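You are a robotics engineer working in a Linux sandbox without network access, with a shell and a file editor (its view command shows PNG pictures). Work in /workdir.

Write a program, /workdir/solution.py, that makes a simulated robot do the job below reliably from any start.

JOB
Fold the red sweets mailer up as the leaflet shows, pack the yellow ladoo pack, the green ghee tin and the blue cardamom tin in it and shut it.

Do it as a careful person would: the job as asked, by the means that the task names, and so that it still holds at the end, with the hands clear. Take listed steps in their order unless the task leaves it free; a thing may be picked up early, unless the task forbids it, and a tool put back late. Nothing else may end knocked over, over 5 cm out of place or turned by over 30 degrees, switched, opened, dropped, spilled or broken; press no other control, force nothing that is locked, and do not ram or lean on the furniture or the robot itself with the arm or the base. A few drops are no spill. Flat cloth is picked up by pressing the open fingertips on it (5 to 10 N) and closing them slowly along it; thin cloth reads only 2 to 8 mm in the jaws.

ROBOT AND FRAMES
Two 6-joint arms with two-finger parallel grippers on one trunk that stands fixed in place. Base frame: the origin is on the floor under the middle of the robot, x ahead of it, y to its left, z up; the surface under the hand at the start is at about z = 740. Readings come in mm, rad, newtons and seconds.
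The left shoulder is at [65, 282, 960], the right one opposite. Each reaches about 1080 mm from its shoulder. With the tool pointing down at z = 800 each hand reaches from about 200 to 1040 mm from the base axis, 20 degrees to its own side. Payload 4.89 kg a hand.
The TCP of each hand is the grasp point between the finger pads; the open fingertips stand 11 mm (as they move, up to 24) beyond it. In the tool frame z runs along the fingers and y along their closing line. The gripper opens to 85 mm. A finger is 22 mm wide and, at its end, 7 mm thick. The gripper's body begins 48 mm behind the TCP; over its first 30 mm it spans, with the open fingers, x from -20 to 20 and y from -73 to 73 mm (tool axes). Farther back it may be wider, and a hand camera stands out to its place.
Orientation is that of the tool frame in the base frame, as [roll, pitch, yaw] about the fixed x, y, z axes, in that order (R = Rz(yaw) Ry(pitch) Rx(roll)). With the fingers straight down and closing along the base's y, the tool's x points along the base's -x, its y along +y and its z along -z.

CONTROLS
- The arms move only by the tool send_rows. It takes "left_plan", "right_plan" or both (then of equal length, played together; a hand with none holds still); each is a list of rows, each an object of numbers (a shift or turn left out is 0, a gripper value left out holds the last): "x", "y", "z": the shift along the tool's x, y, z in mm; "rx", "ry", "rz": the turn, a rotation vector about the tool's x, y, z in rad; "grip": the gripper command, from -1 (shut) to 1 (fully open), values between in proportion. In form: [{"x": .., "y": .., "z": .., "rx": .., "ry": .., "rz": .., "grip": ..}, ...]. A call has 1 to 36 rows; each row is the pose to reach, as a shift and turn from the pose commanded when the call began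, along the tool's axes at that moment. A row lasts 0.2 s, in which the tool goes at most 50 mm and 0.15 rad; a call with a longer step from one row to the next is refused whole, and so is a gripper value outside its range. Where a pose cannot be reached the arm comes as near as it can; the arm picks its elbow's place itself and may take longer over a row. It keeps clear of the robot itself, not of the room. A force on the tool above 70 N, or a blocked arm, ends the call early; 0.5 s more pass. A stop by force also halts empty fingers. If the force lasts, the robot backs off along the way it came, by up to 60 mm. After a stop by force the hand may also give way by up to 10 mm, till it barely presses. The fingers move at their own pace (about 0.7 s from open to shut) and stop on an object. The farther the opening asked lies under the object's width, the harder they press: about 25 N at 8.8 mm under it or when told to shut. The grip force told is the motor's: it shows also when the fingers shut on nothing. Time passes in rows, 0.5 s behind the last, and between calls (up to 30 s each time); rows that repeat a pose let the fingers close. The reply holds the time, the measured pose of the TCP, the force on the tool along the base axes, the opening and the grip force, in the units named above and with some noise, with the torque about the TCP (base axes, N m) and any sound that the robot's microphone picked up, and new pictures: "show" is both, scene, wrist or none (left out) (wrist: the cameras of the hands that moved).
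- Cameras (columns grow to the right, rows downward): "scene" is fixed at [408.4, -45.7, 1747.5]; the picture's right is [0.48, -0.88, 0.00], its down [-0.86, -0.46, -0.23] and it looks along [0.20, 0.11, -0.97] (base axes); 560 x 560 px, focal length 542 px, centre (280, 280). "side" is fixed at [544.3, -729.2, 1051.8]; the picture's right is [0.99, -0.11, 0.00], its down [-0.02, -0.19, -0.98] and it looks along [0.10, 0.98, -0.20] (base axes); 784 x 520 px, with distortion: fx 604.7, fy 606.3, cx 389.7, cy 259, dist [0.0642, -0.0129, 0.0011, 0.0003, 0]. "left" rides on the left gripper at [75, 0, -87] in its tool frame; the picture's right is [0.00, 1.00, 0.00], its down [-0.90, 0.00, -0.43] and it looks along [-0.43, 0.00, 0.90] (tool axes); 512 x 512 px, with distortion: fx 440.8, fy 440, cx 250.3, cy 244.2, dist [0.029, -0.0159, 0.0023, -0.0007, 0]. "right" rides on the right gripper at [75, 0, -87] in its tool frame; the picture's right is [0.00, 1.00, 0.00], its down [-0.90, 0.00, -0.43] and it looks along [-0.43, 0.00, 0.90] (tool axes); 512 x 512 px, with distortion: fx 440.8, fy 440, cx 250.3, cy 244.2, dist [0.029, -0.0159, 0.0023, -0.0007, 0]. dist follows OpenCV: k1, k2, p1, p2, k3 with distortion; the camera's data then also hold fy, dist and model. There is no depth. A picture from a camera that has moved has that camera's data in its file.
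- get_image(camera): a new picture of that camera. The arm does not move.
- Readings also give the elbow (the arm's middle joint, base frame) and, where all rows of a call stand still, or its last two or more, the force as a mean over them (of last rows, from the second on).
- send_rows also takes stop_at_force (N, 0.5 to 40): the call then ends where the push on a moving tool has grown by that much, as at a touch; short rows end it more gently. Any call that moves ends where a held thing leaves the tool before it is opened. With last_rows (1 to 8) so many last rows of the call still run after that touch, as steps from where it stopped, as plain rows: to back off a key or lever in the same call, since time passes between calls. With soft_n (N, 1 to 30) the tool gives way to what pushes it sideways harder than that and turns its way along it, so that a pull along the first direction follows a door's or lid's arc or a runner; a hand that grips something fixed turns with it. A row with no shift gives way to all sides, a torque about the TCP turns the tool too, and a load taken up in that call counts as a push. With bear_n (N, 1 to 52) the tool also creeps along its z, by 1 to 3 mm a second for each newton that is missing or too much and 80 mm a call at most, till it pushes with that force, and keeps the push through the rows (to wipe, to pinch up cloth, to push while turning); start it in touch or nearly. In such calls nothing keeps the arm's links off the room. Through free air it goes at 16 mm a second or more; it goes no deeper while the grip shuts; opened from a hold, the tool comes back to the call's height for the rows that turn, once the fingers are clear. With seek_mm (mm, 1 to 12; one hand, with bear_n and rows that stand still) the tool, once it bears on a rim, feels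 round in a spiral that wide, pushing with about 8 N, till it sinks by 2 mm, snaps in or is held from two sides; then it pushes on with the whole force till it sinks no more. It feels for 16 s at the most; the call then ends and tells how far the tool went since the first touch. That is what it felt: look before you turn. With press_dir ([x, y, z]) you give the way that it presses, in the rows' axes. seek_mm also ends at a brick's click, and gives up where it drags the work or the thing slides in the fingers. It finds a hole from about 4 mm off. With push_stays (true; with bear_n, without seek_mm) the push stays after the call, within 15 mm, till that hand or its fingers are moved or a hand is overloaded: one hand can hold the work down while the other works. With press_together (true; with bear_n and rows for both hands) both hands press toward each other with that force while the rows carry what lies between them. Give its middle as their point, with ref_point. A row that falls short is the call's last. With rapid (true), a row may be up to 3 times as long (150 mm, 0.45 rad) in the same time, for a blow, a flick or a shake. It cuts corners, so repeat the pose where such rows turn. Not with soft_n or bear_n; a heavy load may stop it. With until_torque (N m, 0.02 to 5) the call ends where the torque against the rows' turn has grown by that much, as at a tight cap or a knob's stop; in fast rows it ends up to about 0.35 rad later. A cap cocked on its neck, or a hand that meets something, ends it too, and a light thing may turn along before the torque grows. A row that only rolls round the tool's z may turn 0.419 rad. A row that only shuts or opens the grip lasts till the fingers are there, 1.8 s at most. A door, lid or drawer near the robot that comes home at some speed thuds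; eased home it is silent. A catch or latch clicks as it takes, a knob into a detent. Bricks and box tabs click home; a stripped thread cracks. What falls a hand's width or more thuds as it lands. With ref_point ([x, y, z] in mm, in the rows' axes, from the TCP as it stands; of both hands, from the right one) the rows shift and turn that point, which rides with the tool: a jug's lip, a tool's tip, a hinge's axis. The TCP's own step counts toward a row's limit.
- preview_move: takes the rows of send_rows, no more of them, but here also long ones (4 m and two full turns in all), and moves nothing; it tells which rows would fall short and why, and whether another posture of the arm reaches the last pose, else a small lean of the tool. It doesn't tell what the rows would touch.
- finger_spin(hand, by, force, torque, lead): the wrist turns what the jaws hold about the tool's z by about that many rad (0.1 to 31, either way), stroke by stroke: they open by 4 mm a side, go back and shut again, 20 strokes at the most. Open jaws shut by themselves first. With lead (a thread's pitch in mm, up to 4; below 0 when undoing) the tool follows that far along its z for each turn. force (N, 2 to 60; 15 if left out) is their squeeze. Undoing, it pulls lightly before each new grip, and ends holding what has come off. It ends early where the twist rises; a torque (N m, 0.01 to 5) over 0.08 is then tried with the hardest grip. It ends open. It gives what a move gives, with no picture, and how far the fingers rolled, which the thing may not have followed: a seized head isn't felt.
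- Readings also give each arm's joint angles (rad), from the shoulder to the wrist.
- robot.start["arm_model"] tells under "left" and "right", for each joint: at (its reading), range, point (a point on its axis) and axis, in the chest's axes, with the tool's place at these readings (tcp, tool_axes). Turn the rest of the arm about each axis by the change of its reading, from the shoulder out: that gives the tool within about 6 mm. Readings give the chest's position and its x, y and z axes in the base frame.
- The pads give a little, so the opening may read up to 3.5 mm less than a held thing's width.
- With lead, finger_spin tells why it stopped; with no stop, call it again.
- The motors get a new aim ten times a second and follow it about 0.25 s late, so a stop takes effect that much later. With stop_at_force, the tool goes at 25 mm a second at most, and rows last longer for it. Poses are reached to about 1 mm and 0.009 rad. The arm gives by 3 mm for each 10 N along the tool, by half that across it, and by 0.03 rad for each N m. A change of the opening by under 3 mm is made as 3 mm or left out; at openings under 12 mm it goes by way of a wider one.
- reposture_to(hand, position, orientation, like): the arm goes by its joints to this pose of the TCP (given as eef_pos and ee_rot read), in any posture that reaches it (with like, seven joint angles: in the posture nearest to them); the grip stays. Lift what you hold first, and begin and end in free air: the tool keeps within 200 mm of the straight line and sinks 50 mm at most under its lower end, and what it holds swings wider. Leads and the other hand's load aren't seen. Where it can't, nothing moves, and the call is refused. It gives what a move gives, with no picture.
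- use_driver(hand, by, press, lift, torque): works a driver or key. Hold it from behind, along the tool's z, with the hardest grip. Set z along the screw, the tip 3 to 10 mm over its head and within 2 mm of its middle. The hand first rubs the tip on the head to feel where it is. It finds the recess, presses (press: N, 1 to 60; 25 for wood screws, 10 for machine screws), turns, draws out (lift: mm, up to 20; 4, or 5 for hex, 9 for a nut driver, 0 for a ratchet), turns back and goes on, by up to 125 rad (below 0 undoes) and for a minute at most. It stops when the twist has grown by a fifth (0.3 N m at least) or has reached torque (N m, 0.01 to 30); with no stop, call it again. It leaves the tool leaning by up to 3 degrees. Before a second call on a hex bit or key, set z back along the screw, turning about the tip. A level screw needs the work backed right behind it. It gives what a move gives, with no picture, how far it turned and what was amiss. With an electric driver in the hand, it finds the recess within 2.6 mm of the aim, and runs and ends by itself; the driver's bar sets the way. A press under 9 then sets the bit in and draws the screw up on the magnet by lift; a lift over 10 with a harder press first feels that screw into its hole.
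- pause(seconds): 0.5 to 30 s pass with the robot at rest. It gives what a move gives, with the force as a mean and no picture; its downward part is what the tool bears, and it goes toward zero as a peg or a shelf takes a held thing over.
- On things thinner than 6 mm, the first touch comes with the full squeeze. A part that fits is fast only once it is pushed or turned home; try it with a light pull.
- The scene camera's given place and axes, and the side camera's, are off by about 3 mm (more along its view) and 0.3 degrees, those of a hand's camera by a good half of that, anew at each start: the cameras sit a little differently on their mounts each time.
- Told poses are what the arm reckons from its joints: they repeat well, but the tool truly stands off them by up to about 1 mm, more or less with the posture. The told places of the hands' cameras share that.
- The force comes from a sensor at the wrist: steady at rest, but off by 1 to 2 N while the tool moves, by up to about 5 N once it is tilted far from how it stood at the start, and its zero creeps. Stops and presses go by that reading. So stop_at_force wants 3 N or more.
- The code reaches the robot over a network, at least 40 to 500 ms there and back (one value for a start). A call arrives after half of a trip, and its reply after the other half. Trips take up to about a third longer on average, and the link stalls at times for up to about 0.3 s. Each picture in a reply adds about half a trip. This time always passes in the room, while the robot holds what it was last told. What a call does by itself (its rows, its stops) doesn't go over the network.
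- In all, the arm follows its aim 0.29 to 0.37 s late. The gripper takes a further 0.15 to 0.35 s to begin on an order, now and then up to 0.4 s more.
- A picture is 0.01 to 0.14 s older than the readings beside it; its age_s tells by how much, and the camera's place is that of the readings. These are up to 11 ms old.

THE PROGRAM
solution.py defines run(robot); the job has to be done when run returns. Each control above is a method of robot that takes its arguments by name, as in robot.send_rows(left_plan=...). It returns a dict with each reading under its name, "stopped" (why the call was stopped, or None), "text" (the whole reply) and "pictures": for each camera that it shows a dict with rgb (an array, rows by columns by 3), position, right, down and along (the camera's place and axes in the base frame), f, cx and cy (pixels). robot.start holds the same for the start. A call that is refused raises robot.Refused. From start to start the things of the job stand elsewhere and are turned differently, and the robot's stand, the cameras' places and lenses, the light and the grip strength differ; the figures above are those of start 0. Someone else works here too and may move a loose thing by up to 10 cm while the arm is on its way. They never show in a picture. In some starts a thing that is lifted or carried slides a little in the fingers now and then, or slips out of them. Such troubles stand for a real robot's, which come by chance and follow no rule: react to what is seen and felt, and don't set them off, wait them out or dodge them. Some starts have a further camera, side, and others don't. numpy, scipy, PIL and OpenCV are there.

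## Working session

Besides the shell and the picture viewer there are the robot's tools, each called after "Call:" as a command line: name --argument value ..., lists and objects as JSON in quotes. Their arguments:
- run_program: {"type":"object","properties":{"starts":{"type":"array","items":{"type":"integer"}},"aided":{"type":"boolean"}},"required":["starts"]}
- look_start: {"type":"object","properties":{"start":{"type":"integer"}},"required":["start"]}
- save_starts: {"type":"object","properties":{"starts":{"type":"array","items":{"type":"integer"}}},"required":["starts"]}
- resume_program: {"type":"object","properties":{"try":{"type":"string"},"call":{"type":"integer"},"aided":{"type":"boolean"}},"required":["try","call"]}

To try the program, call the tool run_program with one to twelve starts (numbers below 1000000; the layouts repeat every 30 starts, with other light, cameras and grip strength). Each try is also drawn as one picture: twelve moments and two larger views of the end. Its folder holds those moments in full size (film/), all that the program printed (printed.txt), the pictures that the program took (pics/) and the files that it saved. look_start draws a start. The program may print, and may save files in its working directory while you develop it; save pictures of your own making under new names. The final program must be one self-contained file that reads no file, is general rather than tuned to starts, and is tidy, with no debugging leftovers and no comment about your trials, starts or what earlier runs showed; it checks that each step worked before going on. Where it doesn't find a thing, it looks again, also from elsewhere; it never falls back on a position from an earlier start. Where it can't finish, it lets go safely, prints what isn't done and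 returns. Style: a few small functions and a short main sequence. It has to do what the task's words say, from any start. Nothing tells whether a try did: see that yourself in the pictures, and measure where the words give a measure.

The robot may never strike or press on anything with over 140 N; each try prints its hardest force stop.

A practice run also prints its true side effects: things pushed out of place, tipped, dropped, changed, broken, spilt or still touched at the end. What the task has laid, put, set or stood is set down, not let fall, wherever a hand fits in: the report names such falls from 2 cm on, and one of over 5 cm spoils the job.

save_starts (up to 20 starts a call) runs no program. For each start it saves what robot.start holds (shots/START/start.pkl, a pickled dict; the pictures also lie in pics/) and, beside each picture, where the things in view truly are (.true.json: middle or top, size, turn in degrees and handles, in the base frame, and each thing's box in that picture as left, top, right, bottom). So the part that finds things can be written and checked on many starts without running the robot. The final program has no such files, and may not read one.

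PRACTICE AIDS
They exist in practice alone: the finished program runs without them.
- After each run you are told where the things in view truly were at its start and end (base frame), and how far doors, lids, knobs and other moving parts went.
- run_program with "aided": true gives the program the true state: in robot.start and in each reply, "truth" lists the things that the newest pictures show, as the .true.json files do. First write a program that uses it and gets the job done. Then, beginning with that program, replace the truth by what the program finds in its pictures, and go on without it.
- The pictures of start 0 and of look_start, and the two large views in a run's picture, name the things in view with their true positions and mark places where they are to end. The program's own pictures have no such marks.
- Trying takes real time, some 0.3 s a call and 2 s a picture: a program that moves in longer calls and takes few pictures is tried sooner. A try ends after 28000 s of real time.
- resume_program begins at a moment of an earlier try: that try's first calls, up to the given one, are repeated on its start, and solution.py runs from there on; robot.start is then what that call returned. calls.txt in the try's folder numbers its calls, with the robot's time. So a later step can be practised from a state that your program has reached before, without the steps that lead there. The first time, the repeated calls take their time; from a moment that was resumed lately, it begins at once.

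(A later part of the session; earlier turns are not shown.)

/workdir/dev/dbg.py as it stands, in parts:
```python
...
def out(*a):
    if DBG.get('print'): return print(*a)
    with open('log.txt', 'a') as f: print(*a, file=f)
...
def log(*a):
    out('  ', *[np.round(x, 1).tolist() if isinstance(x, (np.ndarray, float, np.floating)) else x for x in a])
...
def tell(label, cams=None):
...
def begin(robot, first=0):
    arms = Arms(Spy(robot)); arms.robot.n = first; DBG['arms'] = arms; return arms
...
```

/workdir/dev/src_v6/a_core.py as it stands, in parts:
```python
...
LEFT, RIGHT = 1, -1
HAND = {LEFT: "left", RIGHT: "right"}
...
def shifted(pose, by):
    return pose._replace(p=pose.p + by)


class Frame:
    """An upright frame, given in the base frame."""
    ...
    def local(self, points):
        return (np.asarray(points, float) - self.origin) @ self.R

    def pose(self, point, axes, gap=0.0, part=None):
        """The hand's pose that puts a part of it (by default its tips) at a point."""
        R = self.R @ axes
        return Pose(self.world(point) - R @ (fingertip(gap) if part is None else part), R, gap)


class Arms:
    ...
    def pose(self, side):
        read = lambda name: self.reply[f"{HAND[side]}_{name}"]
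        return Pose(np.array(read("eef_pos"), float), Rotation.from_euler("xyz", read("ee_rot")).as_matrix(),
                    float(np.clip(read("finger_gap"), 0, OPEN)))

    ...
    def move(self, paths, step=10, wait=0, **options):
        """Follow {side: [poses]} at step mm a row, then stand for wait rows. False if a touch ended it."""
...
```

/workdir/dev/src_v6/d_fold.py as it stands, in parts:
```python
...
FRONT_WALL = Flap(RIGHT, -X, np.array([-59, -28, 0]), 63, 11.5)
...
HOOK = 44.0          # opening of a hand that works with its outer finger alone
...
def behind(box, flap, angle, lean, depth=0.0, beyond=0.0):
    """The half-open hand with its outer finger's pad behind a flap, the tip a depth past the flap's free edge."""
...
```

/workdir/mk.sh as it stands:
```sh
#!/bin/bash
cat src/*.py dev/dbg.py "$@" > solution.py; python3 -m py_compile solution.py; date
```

View /workdir/runs/066_start102/film.png

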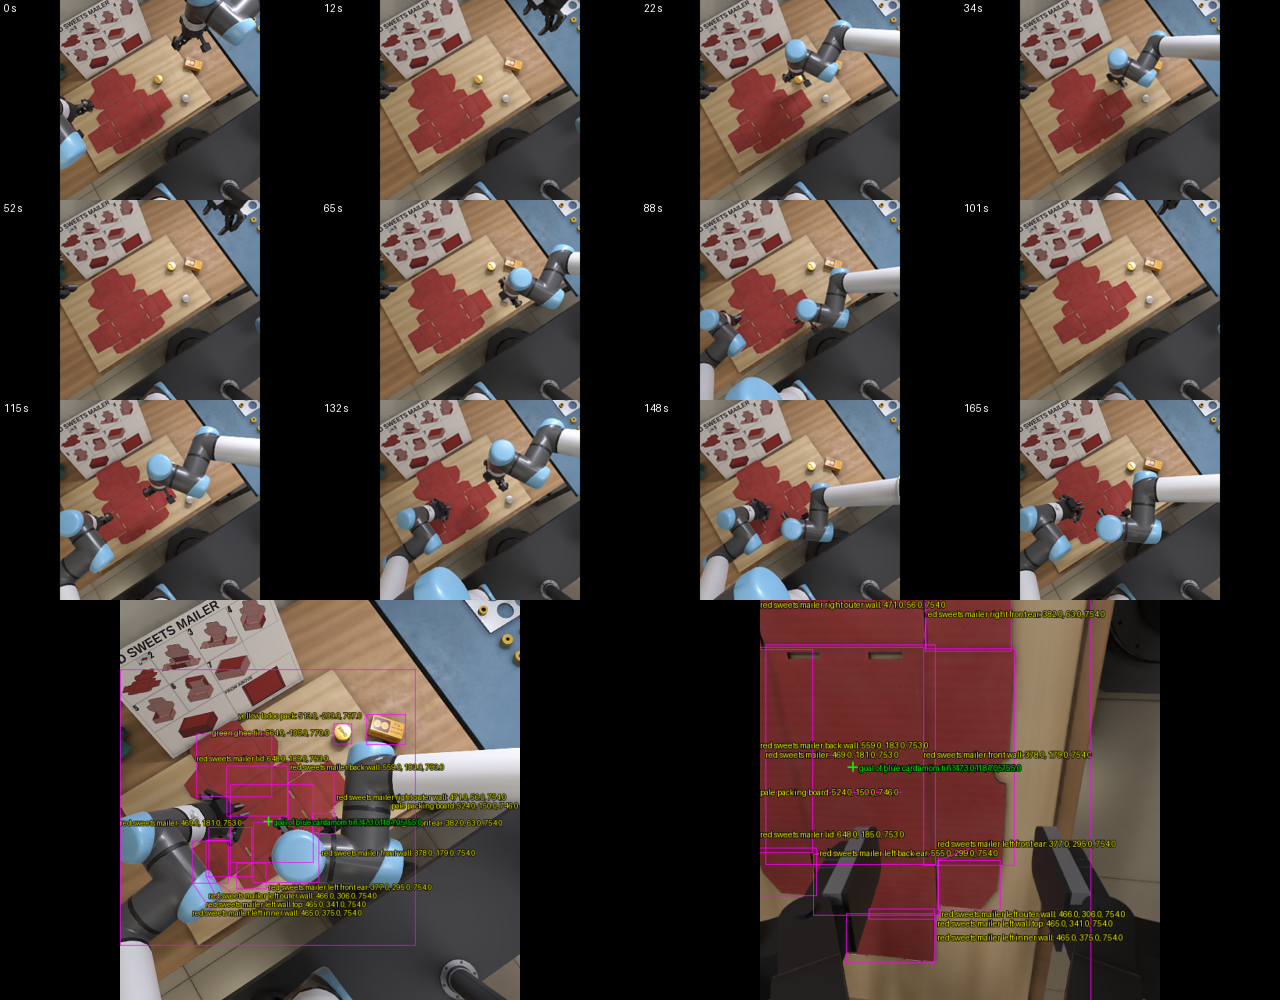

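```bash
cd /workdir; ls runs/066_start102/film; sed -n 56,76p runs/066_start102/calls.txt; for s in 95 92 94 96 98 99 103 106 107; do echo "== $s"; grep -n "loosen\|lifted\|msg\|ridge" runs/066_start$s/log.txt | cut -c1-110 | awk '{printf "%s | ", $0} END {print ""}' | sed 's/  */ /g' | cut -c1-900; done
```

```text
00_0s.png
01_12s.png
02_22s.png
03_34s.png
04_52s.png
05_65s.png
06_88s.png
07_101s.png
08_115s.png
09_132s.png
10_148s.png
11_165s.png
56 120.0 s send_rows
57 120.4 s get_image
58 121.0 s get_image
59 125.0 s send_rows
60 127.0 s send_rows
61 129.0 s send_rows
62 130.8 s send_rows
63 132.5 s send_rows
64 134.3 s send_rows
65 134.7 s get_image
66 138.7 s send_rows
67 140.3 s send_rows
68 141.9 s send_rows
69 143.5 s send_rows
70 145.2 s send_rows
71 146.8 s send_rows
72 148.4 s send_rows
73 150.1 s send_rows
74 151.7 s send_rows
75 154.0 s send_rows
76 155.8 s send_rows
== 95
64: loosen 11.9 [7.1, -0.3, -1.0] | 65:[85] lifted: | L[0,0,38] R[-10,-1,0] | 78: loosen 5.8 [0.1, 3.1, -0.1] | 79:[107] lifted: | L[0,1,38] R[0,-6,2] | 95: loosen 6.6 [0.0, -4.3, -1.1] | 96:[138] lifted: | L[-1,4,1] R[-3,-2,29] | 121: loosen 5.3 [0.5, -3.1, -0.3] | 122:[185] lifted: | L[-2,4,2] R[0,-1,27] | 132: ridge 4.7 35.1 17.6 -2 | 134: ridge 4.7 33.0 14.1 -2 | 136: msg[207]: heard: click, click | 137: ridge 0.5 37.2 11.5 0 | 139: ridge -0.1 39.2 11.3 0 | 145: loosen 6.4 [0.2, 2.9, -0.7] | 146:[224] lifted: | L[-2,0,28] R[0,-7,4] | 153: msg[238]: heard: click, click | 154: ridge 4.5 33.0 19.0 0 | 156: ridge -1.3 34.8 12.4 0 | 245: msg[374]: stopped in row 13 (right hand): the held thing left the tool; the commanded pose is now the m | 
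== 92
35: loosen 12.3 [5.9, -0.3, -0.1] | 36:[43] lifted: | L[-1,2,37] R[-11,-2,1] | 49: loosen 5.6 [0.2, 3.0, -1.0] | 50:[64] lifted: | L[-2,2,37] R[-1,-4,1] | 66: loosen 5.3 [0.7, -3.4, -0.6] | 67:[95] lifted: | L[-1,5,2] R[-3,0,27] | 92: loosen 5.2 [-0.2, -3.4, -0.7] | 93:[142] lifted: | L[0,6,3] R[-2,0,26] | 104: ridge 4.5 34.6 18.2 -2 | 106: ridge 3.6 33.2 14.6 -2 | 108: msg[167]: heard: click, click | 109: ridge -1.7 37.6 11.9 0 | 111: ridge -0.8 39.3 11.8 0 | 117: loosen 5.7 [-0.0, 2.7, -0.5] | 118:[186] lifted: | L[-2,1,27] R[0,-5,3] | 125: msg[198]: stopped in row 9 (right hand): the held thing left the tool; the commanded pose is now the me | 126: msg[203]: heard: click, click | 127: ridge 2.7 34.2 18.5 0 | 129: ridge -1.6 33.6 12.7 0 | 
== 94
44: loosen 12.4 [8.0, -0.1, -0.1] | 45:[57] lifted: | L[-1,-2,37] R[-11,-3,1] | 58: loosen 5.5 [-0.3, 2.4, 0.1] | 59:[79] lifted: | L[-1,-1,37] R[0,-4,1] | 75: loosen 5.6 [0.3, -2.8, -0.2] | 76:[111] lifted: | L[-2,5,1] R[-1,-1,28] | 101: loosen 6.0 [0.2, -2.4, -0.5] | 102:[163] lifted: | L[-2,6,4] R[0,0,25] | 112: ridge 5.8 33.6 18.2 -2 | 114: ridge 3.7 33.4 14.2 -2 | 116: msg[185]: heard: click, click | 117: ridge -0.7 37.9 11.6 0 | 119: ridge -0.1 37.9 12.1 0 | 125: loosen 6.5 [-1.5, 2.2, 0.2] | 126:[206] lifted: | L[-2,-2,28] R[0,-6,4] | 133: ridge 4.6 35.0 20.3 -2 | 135: msg[223]: heard: click, click | 136: ridge -1.4 34.4 12.8 0 | 
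== 96
35: loosen 11.6 [7.8, -0.3, 0.4] | 36:[44] lifted: | L[0,-1,36] R[-12,-1,1] | 49: loosen 6.7 [-0.1, 2.6, -0.6] | 50:[66] lifted: | L[0,-1,36] R[0,-5,0] | 66: loosen 5.4 [-0.3, -3.1, -0.0] | 67:[97] lifted: | L[0,5,1] R[-3,-1,28] | 92: loosen 5.5 [-0.3, -2.7, -0.4] | 93:[145] lifted: | L[0,5,3] R[0,0,26] | 103: ridge 3.3 34.5 15.2 -2 | 105: ridge 3.3 34.7 14.3 -2 | 107: ridge 1.1 37.4 13.7 -2 | 109: ridge 1.2 38.7 14.3 -2 | 111: ridge -1.2 44.7 13.7 -2 | 113: ridge -0.1 41.2 14.0 -2 | 115: ridge -2.3 47.7 13.9 -2 | 117: ridge -2.5 47.9 13.6 -2 | 119: msg[186]: heard: click, click | 120: ridge -4.1 49.7 12.4 0 | 122: ridge -5.2 52.0 11.7 0 | 128: loosen 5.0 [-0.7, 2.6, -0.0] | 129:[210] lifted: | L[1,-1,28] R[0,-4,2] | 136: msg[228]: heard: click, click | 137: ridge -0.5 33.8 16.0 0 | 139: ridge -3.0 34.6 13.0 0 | 214: msg[338]: stopped in row 13 (right hand): the held thing left the tool;
== 98
35: loosen 12.0 [4.8, 1.1, 0.3] | 36:[39] lifted: | L[-2,2,37] R[-9,-2,-1] | 49: loosen 5.2 [0.1, 3.4, 0.2] | 50:[61] lifted: | L[-2,2,37] R[0,-6,2] | 66: loosen 5.3 [0.1, -3.3, -1.4] | 67:[91] lifted: | L[-2,5,1] R[-1,-1,27] | 92: loosen 4.8 [-1.1, -2.8, -0.2] | 93:[144] lifted: | L[-1,5,4] R[-2,0,27] | 103: msg[159]: stopped in row 12 (left hand): the held thing left the tool; the commanded pose is now the me | 104: ridge 3.4 34.8 18.1 -2 | 106: ridge 2.1 34.7 14.8 -2 | 108: msg[169]: heard: click, click | 109: ridge -0.8 37.9 13.1 0 | 111: ridge -1.8 39.6 12.2 0 | 117: loosen 4.7 [0.7, 2.8, 0.4] | 118:[195] lifted: | L[-2,2,27] R[0,-6,3] | 125: ridge 4.5 33.8 19.0 -2 | 127: msg[212]: heard: click, click | 128: ridge -1.2 35.0 13.1 0 | 
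== 99
72: loosen 12.9 [6.8, -0.5, -0.8] | 73:[112] lifted: | L[-1,1,36] R[-13,-2,1] | 86: loosen 5.6 [-1.1, 3.2, -0.6] | 87:[133] lifted: | L[-1,3,39] R[1,-5,1] | 103: loosen 6.4 [-0.5, -2.9, -0.5] | 104:[164] lifted: | L[0,5,1] R[-2,-2,28] | 129: loosen 5.4 [1.1, -2.7, -0.3] | 130:[217] lifted: | L[-1,4,2] R[0,0,25] | 141: ridge 4.1 34.2 17.6 -2 | 143: msg[238]: heard: click, click | 144: ridge 0.3 35.2 12.2 0 | 150: loosen 5.1 [0.6, 2.8, 0.1] | 151:[253] lifted: | L[-1,1,27] R[0,-6,3] | 158: msg[265]: stopped in row 9 (right hand): the held thing left the tool; the commanded pose is now the me | 159: msg[266]: stopped in row 9 (right hand): the held thing left the tool; the commanded pose is now the me | 160: msg[267]: heard: click, click | 161: ridge -0.1 33.6 15.8 0 | 163: ridge -3.0 34.6 12.0 0 | 238: msg[382]: stopped in row 13 (right hand): the held thing left the tool; the commanded po
== 103
55: loosen 11.8 [7.0, -0.4, -0.3] | 56:[66] lifted: | L[-1,-1,38] R[-11,-3,0] | 69: loosen 6.7 [-0.4, 2.4, -0.2] | 70:[87] lifted: | L[-1,0,39] R[-1,-6,2] | 86: loosen 5.6 [0.0, -2.7, -1.1] | 87:[117] lifted: | L[0,6,2] R[0,-1,28] | 112: loosen 6.6 [-0.8, -2.8, -0.5] | 113:[166] lifted: | L[-2,5,3] R[0,-2,26] | 124: msg[182]: stopped in row 20 (left hand): the held thing left the tool; the commanded pose is now the me | 125: ridge 4.7 35.3 17.6 -2 | 127: ridge 3.3 34.2 14.8 -2 | 129: ridge 1.7 38.9 14.1 -2 | 131: ridge 1.0 37.5 14.0 -2 | 133: msg[196]: heard: click, click | 134: ridge -1.7 41.7 12.3 0 | 136: ridge -2.7 43.3 11.6 0 | 142: loosen 6.3 [0.1, 2.3, -0.6] | 143:[216] lifted: | L[-1,0,29] R[-1,-5,2] | 150: ridge 2.8 34.5 19.5 -2 | 152: msg[234]: heard: click, click | 153: ridge -2.2 33.8 12.6 0 | 242: msg[366]: stopped in row 13 (right hand): the held thing left the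 tool; the co
== 106
44: loosen 12.1 [5.9, -0.1, 0.4] | 45:[60] lifted: | L[-1,0,38] R[-9,-1,0] | 58: loosen 5.7 [0.4, 3.2, 0.1] | 59:[82] lifted: | L[-1,1,38] R[0,-4,0] | 75: loosen 5.3 [1.4, -3.2, -0.1] | 76:[114] lifted: | L[0,5,1] R[-2,0,28] | 101: loosen 6.7 [-0.7, -4.1, 0.5] | 102:[166] lifted: | L[0,6,3] R[-2,0,26] | 112: ridge 4.8 34.5 16.5 -2 | 114: ridge 4.8 33.8 14.7 -2 | 116: msg[190]: heard: click, click | 117: ridge 1.1 39.8 13.4 0 | 119: ridge 0.1 38.8 12.7 0 | 125: loosen 6.3 [0.6, 3.1, -0.1] | 126:[209] lifted: | L[-2,1,27] R[0,-6,2] | 133: msg[221]: stopped in row 12 (right hand): the held thing left the tool; the commanded pose is now the m | 134: msg[225]: heard: click, click | 135: ridge -0.7 34.4 15.9 0 | 137: ridge -2.0 33.0 13.0 0 | 212: msg[336]: stopped in row 13 (right hand): the held thing left the tool; the commanded pose is now the m | 
== 107
44: loosen 11.7 [6.9, 0.2, -0.0] | 45:[60] lifted: | L[0,1,36] R[-11,-1,1] | 58: loosen 5.6 [0.3, 3.8, -0.2] | 59:[83] lifted: | L[0,0,36] R[1,-4,0] | 75: loosen 6.4 [-0.6, -3.3, -0.5] | 76:[112] lifted: | L[0,5,1] R[-1,-1,28] | 101: loosen 6.9 [-0.3, -3.0, -1.0] | 102:[159] lifted: | L[-2,6,4] R[-1,0,26] | 113: msg[175]: stopped in row 9 (left hand): the held thing left the tool; the commanded pose is now the mea | 114: ridge 6.0 34.7 19.0 -2 | 116: msg[181]: heard: click, click | 117: ridge 2.2 34.5 12.9 0 | 123: loosen 6.3 [-0.9, 3.6, -0.5] | 124:[199] lifted: | L[-3,-1,28] R[1,-5,2] | 131: ridge 4.4 33.3 19.7 -2 | 133: msg[216]: heard: click, click | 134: ridge -2.5 35.5 12.1 0 | 227: msg[358]: stopped in row 13 (right hand): the held thing left the tool; the commanded pose is now the m | 
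```

```bash
cd /workdir; cat > dev/t4.py <<'E'


def run(robot):
    arms = begin(robot, 74); box = Frame((465.9, 180.6, 752), 0.58); flap = FRONT_WALL
    offset = box.R @ np.array([8.0, -1.1, -1.2])
    arms.aim[RIGHT] = shifted(behind(box, flap, 0, 8), offset)
    def show(label):
        r = arms.reply
        out(label, *[f"{HAND[s][0]} p{np.round(box.local(arms.pose(s).p), 1).tolist()} F{np.round(r[HAND[s] + '_contact_force'], 1).tolist()} T{np.round(r[HAND[s] + '_torque'], 2).tolist()} gap{arms.pose(s).gap:.1f}" for s in HAND])
    show('start'); out(robot.start['text'][:1500])
    arms.aim[RIGHT] = arms.pose(RIGHT)._replace(gap=HOOK)
    try:
        for a in np.linspace(0, 28, 9)[1:]:
            arms.move({RIGHT: [shifted(behind(box, flap, a, 8, beyond=-a * flap.push / 250), offset)]}, step=6, wait=0)
            show(f'{a:.0f}'); tell('', ('scene', 'left', 'right'))
    except GiveUp as why:
        out(why); show('stop')
E
./mk.sh dev/t4.py
```

```text
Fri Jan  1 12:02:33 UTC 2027
```

Call:
resume_program --try "066_start102" --call 74 --aided true

```text
start 102: the program ran to its end; ended at 176 s after 32 calls; force stops 0; side effects: mailer is still touched; mailer front is still touched; picture: runs/067_start102/film.png
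truly, at the start (base frame, mm): red sweets mailer middle [441.0, 225.0, 753.0], turned -90.0 degrees; yellow ladoo pack middle [513.0, -209.0, 767.0], turned 41.0 degrees; red sweets mailer inside top [445.0, 225.0, 755.0], turned -90.0 degrees; green ghee tin middle [542.0, -9.0, 770.0], turned 4.0 degrees; blue cardamom tin middle [381.0, -73.0, 767.0], turned -95.0 degrees; red sweets mailer left back ear middle [530.0, 341.0, 753.0], turned to 0.0 degrees (shut 90.0, open 0.0); red sweets mailer left outer wall middle [441.0, 350.0, 753.0], turned to 0.0 degrees (shut 90.0, open 0.0); red sweets mailer left wall top middle [441.0, 385.0, 753.0], turned to -0.0 degrees (shut 90.0, open 0.0); red sweets mailer left inner wall middle [441.0, 419.0, 753.0], turned to -0.0 degrees (shut 90.0, open 0.0); red sweets mailer left lid wing middle [621.0, 330.0, 753.0], turned to 0.0 degrees (shut 90.0, open 0.0); red sweets mailer back wall middle [532.0, 225.0, 753.0], turned to -0.0 degrees (shut 90.0, open 0.0); red sweets mailer left front ear middle [352.0, 341.0, 753.0], turned to -0.0 degrees (shut 90.0, open 0.0); red sweets mailer lid middle [620.0, 225.0, 753.0], turned to 0.0 degrees (shut 90.0, open 0.0); red sweets mailer right inner wall middle [441.0, 31.0, 753.0], turned to -0.0 degrees (shut 90.0, open 0.0); red sweets mailer front wall middle [351.0, 225.0, 753.0], turned to 0.0 degrees (shut 90.0, open 0.0); pale packing board middle [524.0, 150.0, 746.0], turned -90.0 degrees
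truly, at the end (base frame, mm): red sweets mailer middle [471.0, 181.0, 753.0], turned -89.0 degrees; yellow ladoo pack middle [513.0, -209.0, 767.0], turned 41.0 degrees; red sweets mailer inside top [475.0, 181.0, 755.0], turned -89.0 degrees; green ghee tin middle [565.0, -105.0, 770.0], turned 4.0 degrees; blue cardamom tin middle [366.0, -86.0, 767.0], turned -96.0 degrees; red sweets mailer front wall middle [384.0, 179.0, 767.0], turned to 26.3 degrees (shut 90.0, open 0.0); red sweets mailer back wall middle [561.0, 183.0, 754.0], turned to 0.1 degrees (shut 90.0, open 0.0); pale packing board middle [524.0, 150.0, 746.0], turned -90.0 degrees; red sweets mailer right front ear middle [387.0, 63.0, 767.0], turned to 0.0 degrees (shut 90.0, open 0.0); red sweets mailer left outer wall middle [468.0, 306.0, 754.0], turned to 0.0 degrees (shut 90.0, open 0.0); red sweets mailer left back ear middle [558.0, 299.0, 754.0], turned to 0.0 degrees (shut 90.0, open 0.0); red sweets mailer left wall top middle [468.0, 341.0, 754.0], turned to -0.0 degrees (shut 90.0, open 0.0); red sweets mailer right outer wall middle [473.0, 56.0, 754.0], turned to 0.1 degrees (shut 90.0, open 0.0); red sweets mailer left front ear middle [383.0, 296.0, 767.0], turned to 0.0 degrees (shut 90.0, open 0.0); red sweets mailer lid middle [650.0, 184.0, 754.0], turned to 0.2 degrees (shut 90.0, open 0.0); red sweets mailer right back ear middle [562.0, 67.0, 754.0], turned to 0.0 degrees (shut 90.0, open 0.0)
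truly, parts that move: red sweets mailer left back ear turns from 90 (shut) to 0 (open) degrees: 0 at the start, 0 to 0.1 on the way, 0 at the end; red sweets mailer left outer wall turns from 90 (shut) to 0 (open) degrees: 0 at the start, 0 to 0.1 on the way, 0 at the end; red sweets mailer left wall top turns from 90 (shut) to 0 (open) degrees: -0 at the start, -0 to -0 on the way, -0 at the end; red sweets mailer left inner wall turns from 90 (shut) to 0 (open) degrees: -0 at the start, -0 to -0 on the way, 0 at the end; red sweets mailer left lid wing turns from 90 (shut) to 0 (open) degrees: 0 at the start, 0 to 0 on the way, 0 at the end; red sweets mailer back wall turns from 90 (shut) to 0 (open) degrees: -0 at the start, -0 to 0.1 on the way, 0.1 at the end; red sweets mailer left front ear turns from 90 (shut) to 0 (open) degrees: -0 at the start, -0 to -0 on the way, 0 at the end; red sweets mailer lid turns from 90 (shut) to 0 (open) degrees: 0 at the start, 0 to 0.2 on the way, 0.2 at the end
```

```bash
cd /workdir; d=$(ls -d runs/*_start102 | tail -1); echo $d; cut -c1-260 $d/log.txt; ls $d/pics | tail -5
```

```text
runs/067_start102
start l p[35.2, 25.9, 27.8] F[-1.6, 2.6, 38.2] T[-0.22, -0.11, 0.06] gap0.0 r p[-99.5, -29.2, 24.7] F[-11.6, 0.3, 4.3] T[-0.17, 0.46, -0.04] gap46.5
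t: 151.7
left_eef_pos: [500.8, 206.9, 779.8]
left_ee_rot: [3.128, 0.489, 1.565]
left_contact_force: [-1.6, 2.6, 38.2]
left_mean force: [-1.81, 2.59, 38.38]
left_still pressing with: 38
left_torque: [-0.22, -0.11, 0.06]
left_finger_gap: 0.0
left_grasp_force: 21.2
left_joint angles: [-0.08, 0.398, 0.0, 2.311, 2.677, 1.082, -1.66]
left_elbow: [225.0, 425.8, 1352.2]
right_eef_pos: [366.7, 150.4, 776.7]
right_ee_rot: [-3.018, -0.003, -1.56]
right_contact_force: [-11.6, 0.3, 4.3]
right_mean force: [-11.81, 0.03, 4.64]
right_torque: [-0.17, 0.46, -0.04]
right_finger_gap: 46.5
right_grasp_force: 6.8
right_joint angles: [0.906, 0.649, 0.0, 1.752, 2.477, 1.67, -0.679]
right_elbow: [213.2, -214.2, 1299.1]
right joints allow a turn about the tool's z of: [3.665, -2.269]
chest position: [-0.8, -0.3, 959.8]
chest axes: [[1.0, 0.0, 0.001], [0.0, 1.0, 0.0003], [-0.001, -0.0003, 1.0]]
4 l p[35.5, 26.9, 27.9] F[1.7, 3.6, 37.3] T[-0.2, -0.1, 0.01] gap0.0 r p[-96.3, -29.8, 25.7] F[-15.5, -3.0, 1.2] T[-0.07, 0.49, 0.05] gap47.2
[78] : M[470,181,753] y-89.0 t0  | L[2,4,37] R[-16,-3,1]
7 l p[35.6, 26.9, 27.9] F[1.8, 3.5, 37.0] T[-0.18, -0.13, 0.03] gap0.0 r p[-95.8, -29.9, 29.4] F[-15.9, -2.7, 0.6] T[-0.13, 0.47, 0.03] gap47.2
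[82] : M[470,181,753] y-89.0 t0 fw=4 | L[2,4,37] R[-16,-3,1]
10 l p[35.7, 26.9, 27.9] F[2.3, 3.8, 36.9] T[-0.21, -0.13, 0.03] gap0.0 r p[-95.3, -30.0, 32.7] F[-15.9, -2.2, 0.3] T[-0.19, 0.45, 0.06] gap47.2
[86] : M[470,181,753] y-89.0 t0 fw=7 | L[2,4,37] R[-16,-2,0]
14 l p[35.9, 26.9, 27.9] F[2.5, 3.4, 37.0] T[-0.18, -0.16, 0.04] gap0.0 r p[-94.4, -30.0, 36.8] F[-15.6, -1.9, 0.7] T[-0.17, 0.44, 0.06] gap47.2
[90] : M[470,181,753] y-89.0 t0 fw=11 | L[2,3,37] R[-16,-2,1]
18 l p[36.0, 26.9, 27.9] F[2.9, 3.7, 36.9] T[-0.19, -0.14, 0.0] gap0.0 r p[-93.5, -30.2, 40.2] F[-14.9, -1.7, 0.7] T[-0.19, 0.53, 0.07] gap46.9
[94] : M[470,181,753] y-89.0 t0 fw=14 | L[3,4,37] R[-15,-2,1]
21 l p[36.0, 26.9, 27.9] F[3.3, 3.7, 36.7] T[-0.18, -0.15, 0.01] gap0.0 r p[-92.2, -30.0, 44.6] F[-15.7, -3.3, 1.5] T[-0.14, 0.56, 0.1] gap47.2
[98] : M[471,181,753] y-89.0 t0 fw=18 | L[3,4,37] R[-16,-3,2]
24 l p[36.2, 27.0, 27.7] F[3.6, 3.9, 36.7] T[-0.19, -0.14, 0.0] gap0.0 r p[-90.3, -30.1, 49.2] F[-16.0, -3.4, 3.6] T[-0.24, 0.44, 0.09] gap47.2
[102] : M[471,181,753] y-89.0 t0 fw=23 | L[4,4,37] R[-16,-3,4]
28 l p[36.3, 27.0, 27.7] F[4.0, 3.7, 36.3] T[-0.19, -0.15, -0.01] gap0.0 r p[-88.8, -30.1, 52.5] F[-16.0, -3.4, 4.6] T[-0.29, 0.47, 0.1] gap47.2
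[106] : M[471,181,753] y-89.0 t0 fw=26 | L[4,4,36] R[-16,-3,5]
126_scene.png
127_left.json
127_left.png
128_right.json
128_right.png
```

```bash
cd /workdir; cat > dev/t4.py <<'E'


def run(robot):
    arms = begin(robot, 75)
    out(robot.start['text'][:1800])
    tell('', ('scene', 'left', 'right'))
E
./mk.sh dev/t4.py
```

```text
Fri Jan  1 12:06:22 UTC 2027
```

Call:
resume_program --try "066_start102" --call 75 --aided true

```text
start 102: the program ran to its end; ended at 156 s after 3 calls; force stops 1, the hardest at 70 N; side effects: mailer is still touched; picture: runs/068_start102/film.png
truly, at the start (base frame, mm): red sweets mailer middle [441.0, 225.0, 753.0], turned -90.0 degrees; yellow ladoo pack middle [513.0, -209.0, 767.0], turned 41.0 degrees; red sweets mailer inside top [445.0, 225.0, 755.0], turned -90.0 degrees; green ghee tin middle [542.0, -9.0, 770.0], turned 4.0 degrees; blue cardamom tin middle [381.0, -73.0, 767.0], turned -95.0 degrees; red sweets mailer left back ear middle [530.0, 341.0, 753.0], turned to 0.0 degrees (shut 90.0, open 0.0); red sweets mailer left outer wall middle [441.0, 350.0, 753.0], turned to 0.0 degrees (shut 90.0, open 0.0); red sweets mailer left wall top middle [441.0, 385.0, 753.0], turned to -0.0 degrees (shut 90.0, open 0.0); red sweets mailer left inner wall middle [441.0, 419.0, 753.0], turned to -0.0 degrees (shut 90.0, open 0.0); red sweets mailer left lid wing middle [621.0, 330.0, 753.0], turned to 0.0 degrees (shut 90.0, open 0.0); red sweets mailer back wall middle [532.0, 225.0, 753.0], turned to -0.0 degrees (shut 90.0, open 0.0); red sweets mailer left front ear middle [352.0, 341.0, 753.0], turned to -0.0 degrees (shut 90.0, open 0.0); red sweets mailer lid middle [620.0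, 225.0, 753.0], turned to 0.0 degrees (shut 90.0, open 0.0); red sweets mailer right inner wall middle [441.0, 31.0, 753.0], turned to -0.0 degrees (shut 90.0, open 0.0); red sweets mailer front wall middle [351.0, 225.0, 753.0], turned to 0.0 degrees (shut 90.0, open 0.0); pale packing board middle [524.0, 150.0, 746.0], turned -90.0 degrees
truly, at the end (base frame, mm): red sweets mailer middle [470.0, 181.0, 753.0], turned -89.0 degrees; yellow ladoo pack middle [513.0, -209.0, 767.0], turned 41.0 degrees; red sweets mailer inside top [474.0, 181.0, 755.0], turned -89.0 degrees; green ghee tin middle [564.0, -105.0, 770.0], turned 4.0 degrees; blue cardamom tin middle [366.0, -86.0, 767.0], turned -96.0 degrees; red sweets mailer front wall middle [380.0, 179.0, 753.0], turned to 0.0 degrees (shut 90.0, open 0.0); red sweets mailer back wall middle [561.0, 183.0, 754.0], turned to 0.0 degrees (shut 90.0, open 0.0); pale packing board middle [524.0, 150.0, 746.0], turned -90.0 degrees; red sweets mailer right front ear middle [383.0, 63.0, 753.0], turned to 0.0 degrees (shut 90.0, open 0.0); red sweets mailer left outer wall middle [468.0, 306.0, 754.0], turned to 0.1 degrees (shut 90.0, open 0.0); red sweets mailer left back ear middle [557.0, 299.0, 754.0], turned to 0.0 degrees (shut 90.0, open 0.0); red sweets mailer left wall top middle [467.0, 341.0, 754.0], turned to 0.0 degrees (shut 90.0, open 0.0); red sweets mailer right outer wall middle [472.0, 56.0, 754.0], turned to 0.1 degrees (shut 90.0, open 0.0); red sweets mailer left front ear middle [379.0, 295.0, 753.0], turned to 0.0 degrees (shut 90.0, open 0.0); red sweets mailer lid middle [649.0, 184.0, 754.0], turned to -0.0 degrees (shut 90.0, open 0.0); red sweets mailer right back ear middle [561.0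, 66.0, 754.0], turned to 0.0 degrees (shut 90.0, open 0.0)
truly, parts that move: red sweets mailer left back ear turns from 90 (shut) to 0 (open) degrees: 0 at the start, 0 to 0 on the way, 0 at the end; red sweets mailer left outer wall turns from 90 (shut) to 0 (open) degrees: 0 at the start, 0 to 0.1 on the way, 0.1 at the end; red sweets mailer left wall top turns from 90 (shut) to 0 (open) degrees: -0 at the start, -0 to -0 on the way, 0 at the end; red sweets mailer left inner wall turns from 90 (shut) to 0 (open) degrees: -0 at the start, -0 to -0 on the way, -0 at the end; red sweets mailer left lid wing turns from 90 (shut) to 0 (open) degrees: 0 at the start, 0 to 0 on the way, 0 at the end; red sweets mailer back wall turns from 90 (shut) to 0 (open) degrees: -0 at the start, -0 to -0 on the way, 0 at the end; red sweets mailer left front ear turns from 90 (shut) to 0 (open) degrees: -0 at the start, -0 to -0 on the way, 0 at the end; red sweets mailer lid turns from 90 (shut) to 0 (open) degrees: 0 at the start, 0 to 0 on the way, -0 at the end
```

```bash
cd /workdir; d=$(ls -d runs/*_start102 | tail -1); echo $d; cut -c1-260 $d/log.txt; ls $d/pics | tail -5
```

```text
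runs/068_start102
t: 154.0
left_eef_pos: [500.9, 207.9, 780.4]
left_ee_rot: [3.128, 0.489, 1.567]
left_contact_force: [-1.2, 3.4, 2.6]
left_torque: [-0.21, -0.11, 0.06]
left_finger_gap: 0.0
left_grasp_force: 21.1
left_joint angles: [-0.082, 0.393, 0.0, 2.313, 2.676, 1.084, -1.662]
left_elbow: [222.9, 426.2, 1353.1]
right_eef_pos: [370.8, 149.3, 792.1]
right_ee_rot: [-3.016, -0.005, -1.56]
right_contact_force: [0.5, 0.7, 0.9]
right_torque: [-0.07, 0.08, -0.03]
right_finger_gap: 44.6
right_grasp_force: 0.1
right_joint angles: [0.902, 0.623, 0.0, 1.745, 2.443, 1.672, -0.684]
right_elbow: [208.0, -221.0, 1305.1]
right joints allow a turn about the tool's z of: [3.665, -2.269]
chest position: [0.2, -0.2, 959.8]
chest axes: [[1.0, -0.0001, 0.0], [0.0001, 1.0, 0.0], [0.0, 0.0, 1.0]]
stops so far: 1, the hardest at 70 N
stopped in row 7 (left hand): the force on the tool passed its limit at 70 N (the readings are from after the stop); the commanded pose is now the measured one
[78] : M[470,181,753] y-89.0 t0  | L[-1,3,3] R[0,1,1]
099_scene.png
100_left.json
100_left.png
101_right.json
101_right.png
```

```bash
cd /workdir; cat > dev/stat.py <<'E'
import sys, glob, re
for f in sorted(sum((glob.glob(f'runs/{p}*/log.txt') for p in sys.argv[1:]), [])):
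    L = open(f).read().split('\n'); walls = []; cur = []
    for l in L:
        if l.strip().startswith('ridge'): cur.append(l.split()[1:])
        if 'let go' in l and cur: walls.append(cur); cur = []
    if cur: walls.append(cur)
    desc = []
    for w in walls:
        k = next((i for i, r in enumerate(w) if int(r[3]) >= 0), None)
        desc.append(f"{k}:{w[k][1]}N" if k is not None else f'none({len(w)})')
    lo = [l.split()[1] for l in L if l.strip().startswith('loosen')]
    low = re.findall(r'low: .*?lwt=(\d+)', '\n'.join(L))
    print(f.split('/')[1], 'click at', desc, 'loosens', len(lo), 'front', sum(float(x) > 9.5 for x in lo), 'DONE' if 'DONE' in L else 'FAIL')
E
python3 dev/stat.py 058 060 066; grep -n "ease\|70:\|low:\|pressed\|ridge" runs/066_start96/log.txt | cut -c1-120 | head -30
```

```text
058_start33 click at [] loosens 0 front 0 FAIL
058_start35 click at [] loosens 0 front 0 FAIL
058_start37 click at ['1:35.3N', '1:33.9N'] loosens 5 front 1 DONE
058_start41 click at ['1:34.0N', '0:34.0N'] loosens 5 front 1 DONE
058_start51 click at [] loosens 0 front 0 FAIL
058_start58 click at ['0:34.0N', '0:34.5N'] loosens 5 front 1 DONE
060_start61 click at ['1:34.2N', '0:34.0N'] loosens 5 front 1 DONE
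060_start63 click at ['1:34.5N', '0:33.3N'] loosens 5 front 1 DONE
060_start65 click at ['none(6)'] loosens 4 front 1 FAIL
060_start70 click at ['0:35.6N', '1:35.2N'] loosens 5 front 1 DONE
060_start74 click at ['1:35.6N', '0:33.0N'] loosens 5 front 1 DONE
060_start75 click at ['1:35.8N', '0:34.2N'] loosens 5 front 1 DONE
060_start81 click at ['0:33.9N', '0:33.3N'] loosens 5 front 1 DONE
060_start89 click at ['0:33.8N', '0:33.6N'] loosens 5 front 1 DONE
066_start102 click at [] loosens 1 front 1 FAIL
066_start103 click at ['4:41.7N', '1:33.8N'] loosens 5 front 1 DONE
066_start106 click at ['2:39.8N', '0:34.4N'] loosens 5 front 1 DONE
066_start107 click at ['1:34.5N', '1:35.5N'] loosens 5 front 1 DONE
066_start92 click at ['2:37.6N', '0:34.2N'] loosens 5 front 1 DONE
066_start94 click at ['2:37.9N', '1:34.4N'] loosens 5 front 1 DONE
066_start95 click at ['2:37.2N', '0:33.0N'] loosens 5 front 1 DONE
066_start96 click at ['8:49.7N', '0:33.8N'] loosens 5 front 1 DONE
066_start98 click at ['2:37.9N', '1:35.0N'] loosens 5 front 1 DONE
066_start99 click at ['1:35.2N', '0:33.6N'] loosens 5 front 1 DONE
98:[155] 70:  | L[2,1,1] R[0,1,26]
99:   ease 0.6 [2.4, 1.1, 14.0]
100:   ease 1.2 [1.1, 1.3, 10.4]
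101:   ease 1.5 [1.1, 1.5, 8.1]
102:[159] low:  | L[-1,0,11] R[1,0,8]
103:   ridge 3.3 34.5 15.2 -2
104:[165] pressed:  | L[3,-1,34] R[2,0,8]
105:   ridge 3.3 34.7 14.3 -2
106:[166] pressed:  | L[0,6,34] R[2,0,8]
107:   ridge 1.1 37.4 13.7 -2
108:[169] pressed:  | L[3,-2,37] R[-1,0,9]
109:   ridge 1.2 38.7 14.3 -2
110:[172] pressed:  | L[2,4,38] R[0,0,9]
111:   ridge -1.2 44.7 13.7 -2
112:[176] pressed:  | L[3,-5,44] R[0,0,9]
113:   ridge -0.1 41.2 14.0 -2
114:[178] pressed:  | L[2,5,41] R[-1,0,9]
115:   ridge -2.3 47.7 13.9 -2
116:[181] pressed:  | L[3,-5,47] R[0,0,8]
117:   ridge -2.5 47.9 13.6 -2
118:[184] pressed:  | L[2,4,47] R[0,0,8]
120:   ridge -4.1 49.7 12.4 0
121:[187] pressed:  | L[5,-5,49] R[0,0,8]
122:   ridge -5.2 52.0 11.7 0
123:[190] pressed:  | L[3,0,51] R[0,0,8]
134:[220] 70:  | L[0,-1,29] R[1,0,1]
135:[221] low:  | L[1,-1,28] R[0,-3,6]
137:   ridge -0.5 33.8 16.0 0
138:[229] pressed:  | L[3,1,27] R[-1,-2,33]
139:   ridge -3.0 34.6 13.0 0
```

```bash
cd /workdir; diff dev/src_v5/d_fold.py src/d_fold.py; for r in 062 063 064; do echo == $r; cut -c1-250 runs/${r}_start65/log.txt | head -40; done; cat dev/t2.py
```

```text
13a14,20
> def keep_pressing(arms, side, force, idle):
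>     """Leave a hand pressing down with a force, and with none sideways."""
>     arms.bear(side, -Z, force, wait=4, push_stays=True)
>     slack = (arms.force(side) - idle) * (1, 1, 0) / STIFFNESS
>     arms.bear(side, -Z, force, [shifted(arms.aim[side], slack)], wait=3, push_stays=True)
> 
> 
21,23c28
<     arms.bear(side, -Z, force, wait=4, push_stays=True)
<     slack = (arms.force(side) - idle) * (1, 1, 0) / STIFFNESS
<     arms.bear(side, -Z, force, [shifted(arms.aim[side], slack)], wait=3, push_stays=True)
---
>     keep_pressing(arms, side, force, idle)
147,148c152,153
< def press_ears(arms, box, side, gap=22):
<     """Draw the front wall upright by its ear, and hold both walls by the two ears of one side."""
---
> def press_ears(arms, box, side):
>     """Draw the front wall upright by its ear, and hold both walls with the shut fingertips in the notch between two ears."""
150,151c155
<         spot = np.array([-59, side * 88, 1.5]) + turn(Y, wall) @ np.array([-50, 0, 44.5])
<         return box.pose(spot + (gap / 2 + 4.7) * X, tool_axes(side * Y), gap)
---
>         return box.pose(np.array([-54.3, side * 88, 1.5]) + turn(Y, wall) @ np.array([-48, 0, 47]), tool_axes(side * Y))
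153a158
>     idle = arms.force(side)
159c164,166
<     arms.bear(side, -Z, 8, [shifted(at(a), sunk) for a in (*range(64, 92, 2), 93)], wait=3)
---
>     log("sunk", sunk)
>     notch = box.pose((0, side * 88, 44), tool_axes(side * Y))
>     arms.bear(side, -Z, 8, [shifted(pose, sunk) for pose in [at(a) for a in range(64, 93, 2)] + [notch]], step=3, wait=3)
161,162c168,169
<     arms.bear(side, -Z, 26, wait=5, push_stays=True)
<     log("ears at", box.local(arms.pose(side).p) - Z * fingertip(gap)[2])
---
>     keep_pressing(arms, side, 26, idle)
>     log("ears at", box.local(arms.pose(side).p) - Z * fingertip(0)[2])
226a234
>             z += 4 * (attempt > 0)
239,245c247,253
< def ease(arms, side, by=4.5):
<     """Lift a pressing hand a little, by its measured place."""
<     goal, slack = arms.pose(side).p[2] + by, arms.force(side)[2] / 4
<     while (miss := goal - arms.pose(side).p[2]) > 0.5:
<         arms.move({side: [shifted(arms.aim[side], (min(miss, 2) + slack) * Z)]}, step=3, wait=2)
<         slack = 0
<         log("ease", miss, arms.force(side))
---
> def ease(arms, side, force=8):
>     """Lower a pressing hand's force, but lift it hardly at all."""
>     limit = arms.pose(side).p[2] + 1.5
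>     while (excess := arms.force(side)[2] - force) > 0.5 and arms.pose(side).p[2] < limit:
>         slack = arms.force(side) * (1, 1, 0) / STIFFNESS / 2
>         arms.move({side: [shifted(arms.aim[side], slack + max(0.5, excess / 2.6) * Z)]}, step=3, wait=2)
>         log("ease", arms.pose(side).p[2] - limit + 1.5, arms.force(side))
== 062
[148] on ear: M[463,140,754] y-87.0 t0 bw=91.7 lbe=88.6 lfe=96.7 rbe=90.7 rfe=97.5 | L[-1,-1,1] R[1,-1,0]
[151] drawn: M[463,140,753] y-87.0 t0 bw=91.8 lbe=88.6 lfe=96.7 rbe=91.1 rfe=97.1 | L[0,-1,1] R[0,-1,8]
   ears at [4.4, -86.8, 42.0]
[154] pressed: M[463,140,754] y-87.0 t0 bw=92.3 lbe=88.7 lfe=96.7 rbe=91.9 rfe=97.0 | L[-1,-1,0] R[0,-1,18]
       R [  4.4 -86.8  66.5] gap 27.2 t 335
[158] let go: M[463,140,753] y-87.0 t0 lbe=88.7 lfe=96.7 rbe=92.0 rfe=97.1 | L[-1,-2,1] R[0,-2,27]
       R [  5.5 -86.6  65.1] gap 28.0 t 339
[161] wait: M[463,140,753] y-87.0 t0 lbe=88.7 lfe=96.7 rbe=91.9 rfe=97.1 | L[0,-2,1] R[0,0,25]
       R [  5.2 -86.8  64.2] gap 31.2 t 356
[164] wait: M[463,140,753] y-87.0 t0 bw=78.0 fw=79.3 lbe=88.7 lfe=96.7 rbe=91.1 rfe=96.2 | L[0,-2,1] R[0,0,17]
       R [  4.3 -87.1  50.4] gap 85.0 t 372
[167] wait: M[463,140,753] y-87.0 t0 bw=78.0 fw=79.3 lbe=88.7 lfe=96.7 rbe=91.1 rfe=96.2 | L[0,-2,1] R[0,0,14]
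       R [  4.3 -87.2  50.4] gap 85.0 t 389
[170] wait: M[463,140,753] y-87.0 t0 bw=78.0 fw=79.3 lbe=88.7 lfe=96.7 rbe=91.1 rfe=96.2 | L[0,-2,1] R[0,0,14]
       R [  4.2 -87.3  50.4] gap 85.0 t 406
== 063
[148] on ear: M[463,140,754] y-87.0 t0 bw=91.7 fw=64.0 rbe=90.7 rfe=97.5 | L[-1,-1,1] R[0,0,1]
   sunk [0.0, 0.0, -1.0]
[151] drawn: M[463,140,753] y-87.0 t0 bw=91.8 rbe=90.7 rfe=96.7 | L[-1,-2,1] R[0,-1,6]
   ears at [-0.4, -88.0, 43.2]
[155] pressed: M[463,140,754] y-87.0 t0 bw=92.1 rbe=91.0 rfe=96.7 | L[-1,-1,-1] R[-4,-2,22]
       R [ -0.4 -88.   67.7] gap 0.0 t 335
   fit 98.7 [41.9, 34.1]
   [160] Frame((460.5,140.3,752),2.62) error -2.5 -0.7 -0.4
[163] let go: M[463,141,753] y-87.0 t0 bw=92.3 fw=92.3 rbe=91.3 rfe=97.0 | L[0,-1,0] R[-2,-2,25]
       R [ -0.5 -87.7  67.5] gap 0.0 t 346
[167] wait: M[463,141,753] y-87.0 t0 bw=92.3 fw=92.3 rbe=91.5 rfe=97.3 | L[0,-1,-1] R[-1,-1,25]
       R [ -0.4 -87.4  67.4] gap 0.0 t 364
[171] wait: M[463,141,753] y-87.0 t0 bw=92.3 fw=92.3 rbe=91.6 rfe=97.4 | L[0,-1,-1] R[-1,-1,25]
       R [ -0.3 -87.3  67.4] gap 0.0 t 382
[175] up 4: M[463,141,754] y-87.0 t0 bw=92.1 fw=92.3 rbe=91.5 rfe=97.2 | L[0,-1,0] R[0,2,16]
       R [ -0.1 -87.4  67.7] gap 0.0 t 385
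[179] up: M[463,141,753] y-87.0 t0 bw=92.0 fw=92.3 rbe=91.5 rfe=97.2 | L[0,-1,0] R[0,-1,16]
       R [ -0.1 -87.4  67.7] gap 0.0 t 389
[183] up: M[463,141,753] y-87.0 t0 bw=91.9 fw=92.2 rbe=91.6 rfe=97.3 | L[0,-1,-1] R[0,0,14]
       R [ -0.1 -87.3  67.9] gap 0.0 t 392
[187] up: M[463,140,753] y-87.0 t0 bw=91.8 fw=92.1 rbe=91.1 rfe=96.8 | L[0,-1,0] R[1,0,12]
       R [  0.  -87.9  68.2] gap 0.0 t 395
[191] up: M[463,140,753] y-87.0 t0 bw=91.7 fw=91.9 rbe=91.1 rfe=96.8 | L[0,-1,-1] R[1,0,10]
       R [  0.  -87.9  68.5] gap 0.0 t 398
[195] up: M[463,140,753] y-87.0 t0 bw=91.6 fw=91.8 rbe=90.9 rfe=96.6 | L[0,-1,-1] R[1,0,8]
       R [ -0.2 -88.   68.6] gap 0.0 t 401
[199] up: M[463,140,753] y-87.0 t0 bw=91.6 fw=91.7 rbe=90.6 rfe=96.3 | L[0,-1,-1] R[2,0,7]
       R [ -0.2 -88.2  68.6] gap 0.0 t 405
[203] up: M[463,140,753] y-87.0 t0 bw=91.4 fw=91.6 rbe=90.5 rfe=96.2 | L[0,-1,-1] R[2,0,5]
       R [ -0.3 -88.4  69. ] gap 0.0 t 408
[207] up: M[463,140,753] y-87.0 t0 bw=89.8 fw=90.9 rbe=89.9 rfe=95.6 | L[0,-1,0] R[2,0,4]
       R [ -0.6 -88.8  69.9] gap 0.0 t 411
[211] up: M[462,140,753] y-87.0 t0 bw=83.3 fw=89.8 rbe=90.0 rfe=95.7 | L[0,-1,-1] R[0,-1,4]
       R [ -1.1 -88.6  70.6] gap 0.0 t 414
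== 064
[148] on ear: M[463,140,754] y-87.0 t0 bw=91.6 fw=63.9 rbe=90.7 rfe=97.5 | L[-1,-1,1] R[1,0,1]
   sunk [0.0, 0.0, -1.3]
[151] drawn: M[463,140,753] y-87.0 t0 bw=91.6 rbe=90.7 rfe=95.8 | L[-1,-2,1] R[0,-1,6]
   ears at [-0.9, -88.5, 43.2]
[156] pressed: M[463,140,754] y-87.0 t0 bw=92.0 rbe=91.2 rfe=95.9 | L[-1,-1,-1] R[-2,0,26]
       R [ -0.9 -88.5  67.7] gap 0.0 t 337
[161] let go: M[463,140,753] y-87.0 t0 rbe=91.2 rfe=95.9 | L[0,-2,0] R[0,0,26]
       R [ -0.9 -88.5  67.6] gap 0.0 t 342
   fit 98.7 [41.9, 34.1]
   [164] Frame((461.0,140.4,752),2.69) error -2.0 0.4 -0.3
   loosen 5.2 [0.5, -3.2, -1.5]
[173] lifted: M[463,140,753] y-87.0 t0 liw=32.2 lwt=16.8 rbe=91.2 rfe=95.9 | L[0,5,3] R[-1,-1,27]
[176] loose: M[463,140,753] y-87.0 t0 bw=92.1 fw=92.3 liw=12.1 lwt=3.3 rbe=91.3 rfe=95.9 | L[-1,-2,-1] R[-2,-1,27]
   gap 3.2
[179] pinched: M[463,140,754] y-87.0 t0 liw=34.8 low=13.6 lwt=16.7 rbe=91.3 rfe=96.0 | L[0,-5,-2] R[-1,0,27]
[181] 87: M[463,140,754] y-87.0 t0 liw=9.8 low=88.9 lwt=3.1 rbe=91.3 rfe=96.0 | L[2,1,-1] R[1,0,25]
[187] stood: M[463,140,753] y-87.0 t0 bw=92.2 fw=92.3 liw=16.6 lwt=5.7 rbe=91.3 rfe=96.0 | L[-1,-1,-1] R[0,0,27]
       R [  2.  -88.5  67.4] gap 0.0 t 390
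[190] 70: M[463,140,753] y-87.0 t0 liw=42.0 low=90.4 lwt=22.8 rbe=91.3 rfe=96.0 | L[0,0,1] R[0,0,27]
   ease 0.7 [3.2, 1.6, 12.5]
   ease 1.1 [3.5, 0.4, 9.6]
   ease 1.2 [3.8, 0.6, 8.7]
   ease 1.6 [4.1, 0.6, 6.9]
[197] eased: M[463,140,753] y-87.0 t0 liw=42.0 low=90.4 lwt=23.0 rbe=90.4 rfe=95.0 | L[-2,-1,1] R[4,1,7]
       R [  1.8 -89.   69. ] gap 0.0 t 406
[199] low: M[463,140,753] y-87.0 t0 bw=91.2 liw=100.3 low=90.1 lwt=43.6 rbe=90.5 rfe=95.1 | L[-1,0,3] R[2,0,8]
[202] low: M[463,140,753] y-87.0 t0 bw=91.2 liw=100.4 low=90.2 lwt=43.4 rbe=90.5 rfe=95.1 | L[-1,0,3] R[2,0,8]
       R [  1.4 -89.4  69.1] gap 0.0 t 411
   msg[203]: stopped in row 20 (left hand): the held thing left the tool; the commanded pose is now the measured one
   ridge 3.7 33.5 15.8 -2
[208] pressed: M[465,142,753] y-89.0 t0 liw=113.0 low=90.1 lwt=66.9 rbe=88.6 rfe=93.0 | L[-2,0,34] R[1,-1,2]
   msg[209]: heard: click, click
   ridge 1.6 33.7 11.9 0
[211] pressed: M[465,141,753] y-89.0 t0 liw=92.8 low=90.4 lwt=87.6 rbe=88.6 rfe=93.2 | L[-1,4,34] R[1,-1,2]
[213] let go: M[465,139,753] y-89.0 t0 liw=91.8 low=89.6 lwt=87.5 rbe=88.6 rfe=94.6 | L[-1,-1,0] R[0,-1,2]
[216] locked: M[465,139,753] y-89.0 t0 liw=91.8 low=89.6 lwt=87.5 rbe=88.6 rfe=94.5 | L[-1,-1,0] R[0,-1,2]
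       R [  0.6 -89.2  69.7] gap 0.0 t 435


def state(arms, box, label):
    tell(label, ('scene', 'right', 'left'))
    out('       R', np.round(box.local(arms.pose(RIGHT).p), 1), 'gap', round(arms.pose(RIGHT).gap, 1), 't', round(arms.reply['t']))


def run(robot):
    arms, board, box = restore(robot, 145, {'mount': {1: [-0.65, -0.28, 1.55, 0.75, 0.19, -0.78], -1: [1.28, -0.93, -3.85, 0.7, -0.27, 0.77]}, 'board': ([523.0, 63.0, 752.0], 0.0), 'box': (BOX[:2] + [752.0], BOX[2])})
    arms.aim[LEFT] = arms.aim[LEFT]._replace(gap=0.0)
    DBG['only'] = ('fw', 'bw', 'low', 'lwt', 'liw', 'rfe', 'rbe'); DBG['digits'] = 1
    try:
        press_ears(arms, box, RIGHT); state(arms, box, 'pressed')
        let_go(arms, LEFT); state(arms, box, 'let go')
        box = sight(arms, box, LEFT)[0]; clicks = arms.clicks
        stand_wall(arms, box, LEFT); state(arms, box, 'stood')
        roll_wall(arms, box, LEFT, lambda: (ease(arms, RIGHT), state(arms, box, 'eased'))); state(arms, box, 'low')
        lock_wall(arms, box, LEFT, clicks + 2); state(arms, box, 'locked')
    except GiveUp as why:
        print(why)
```

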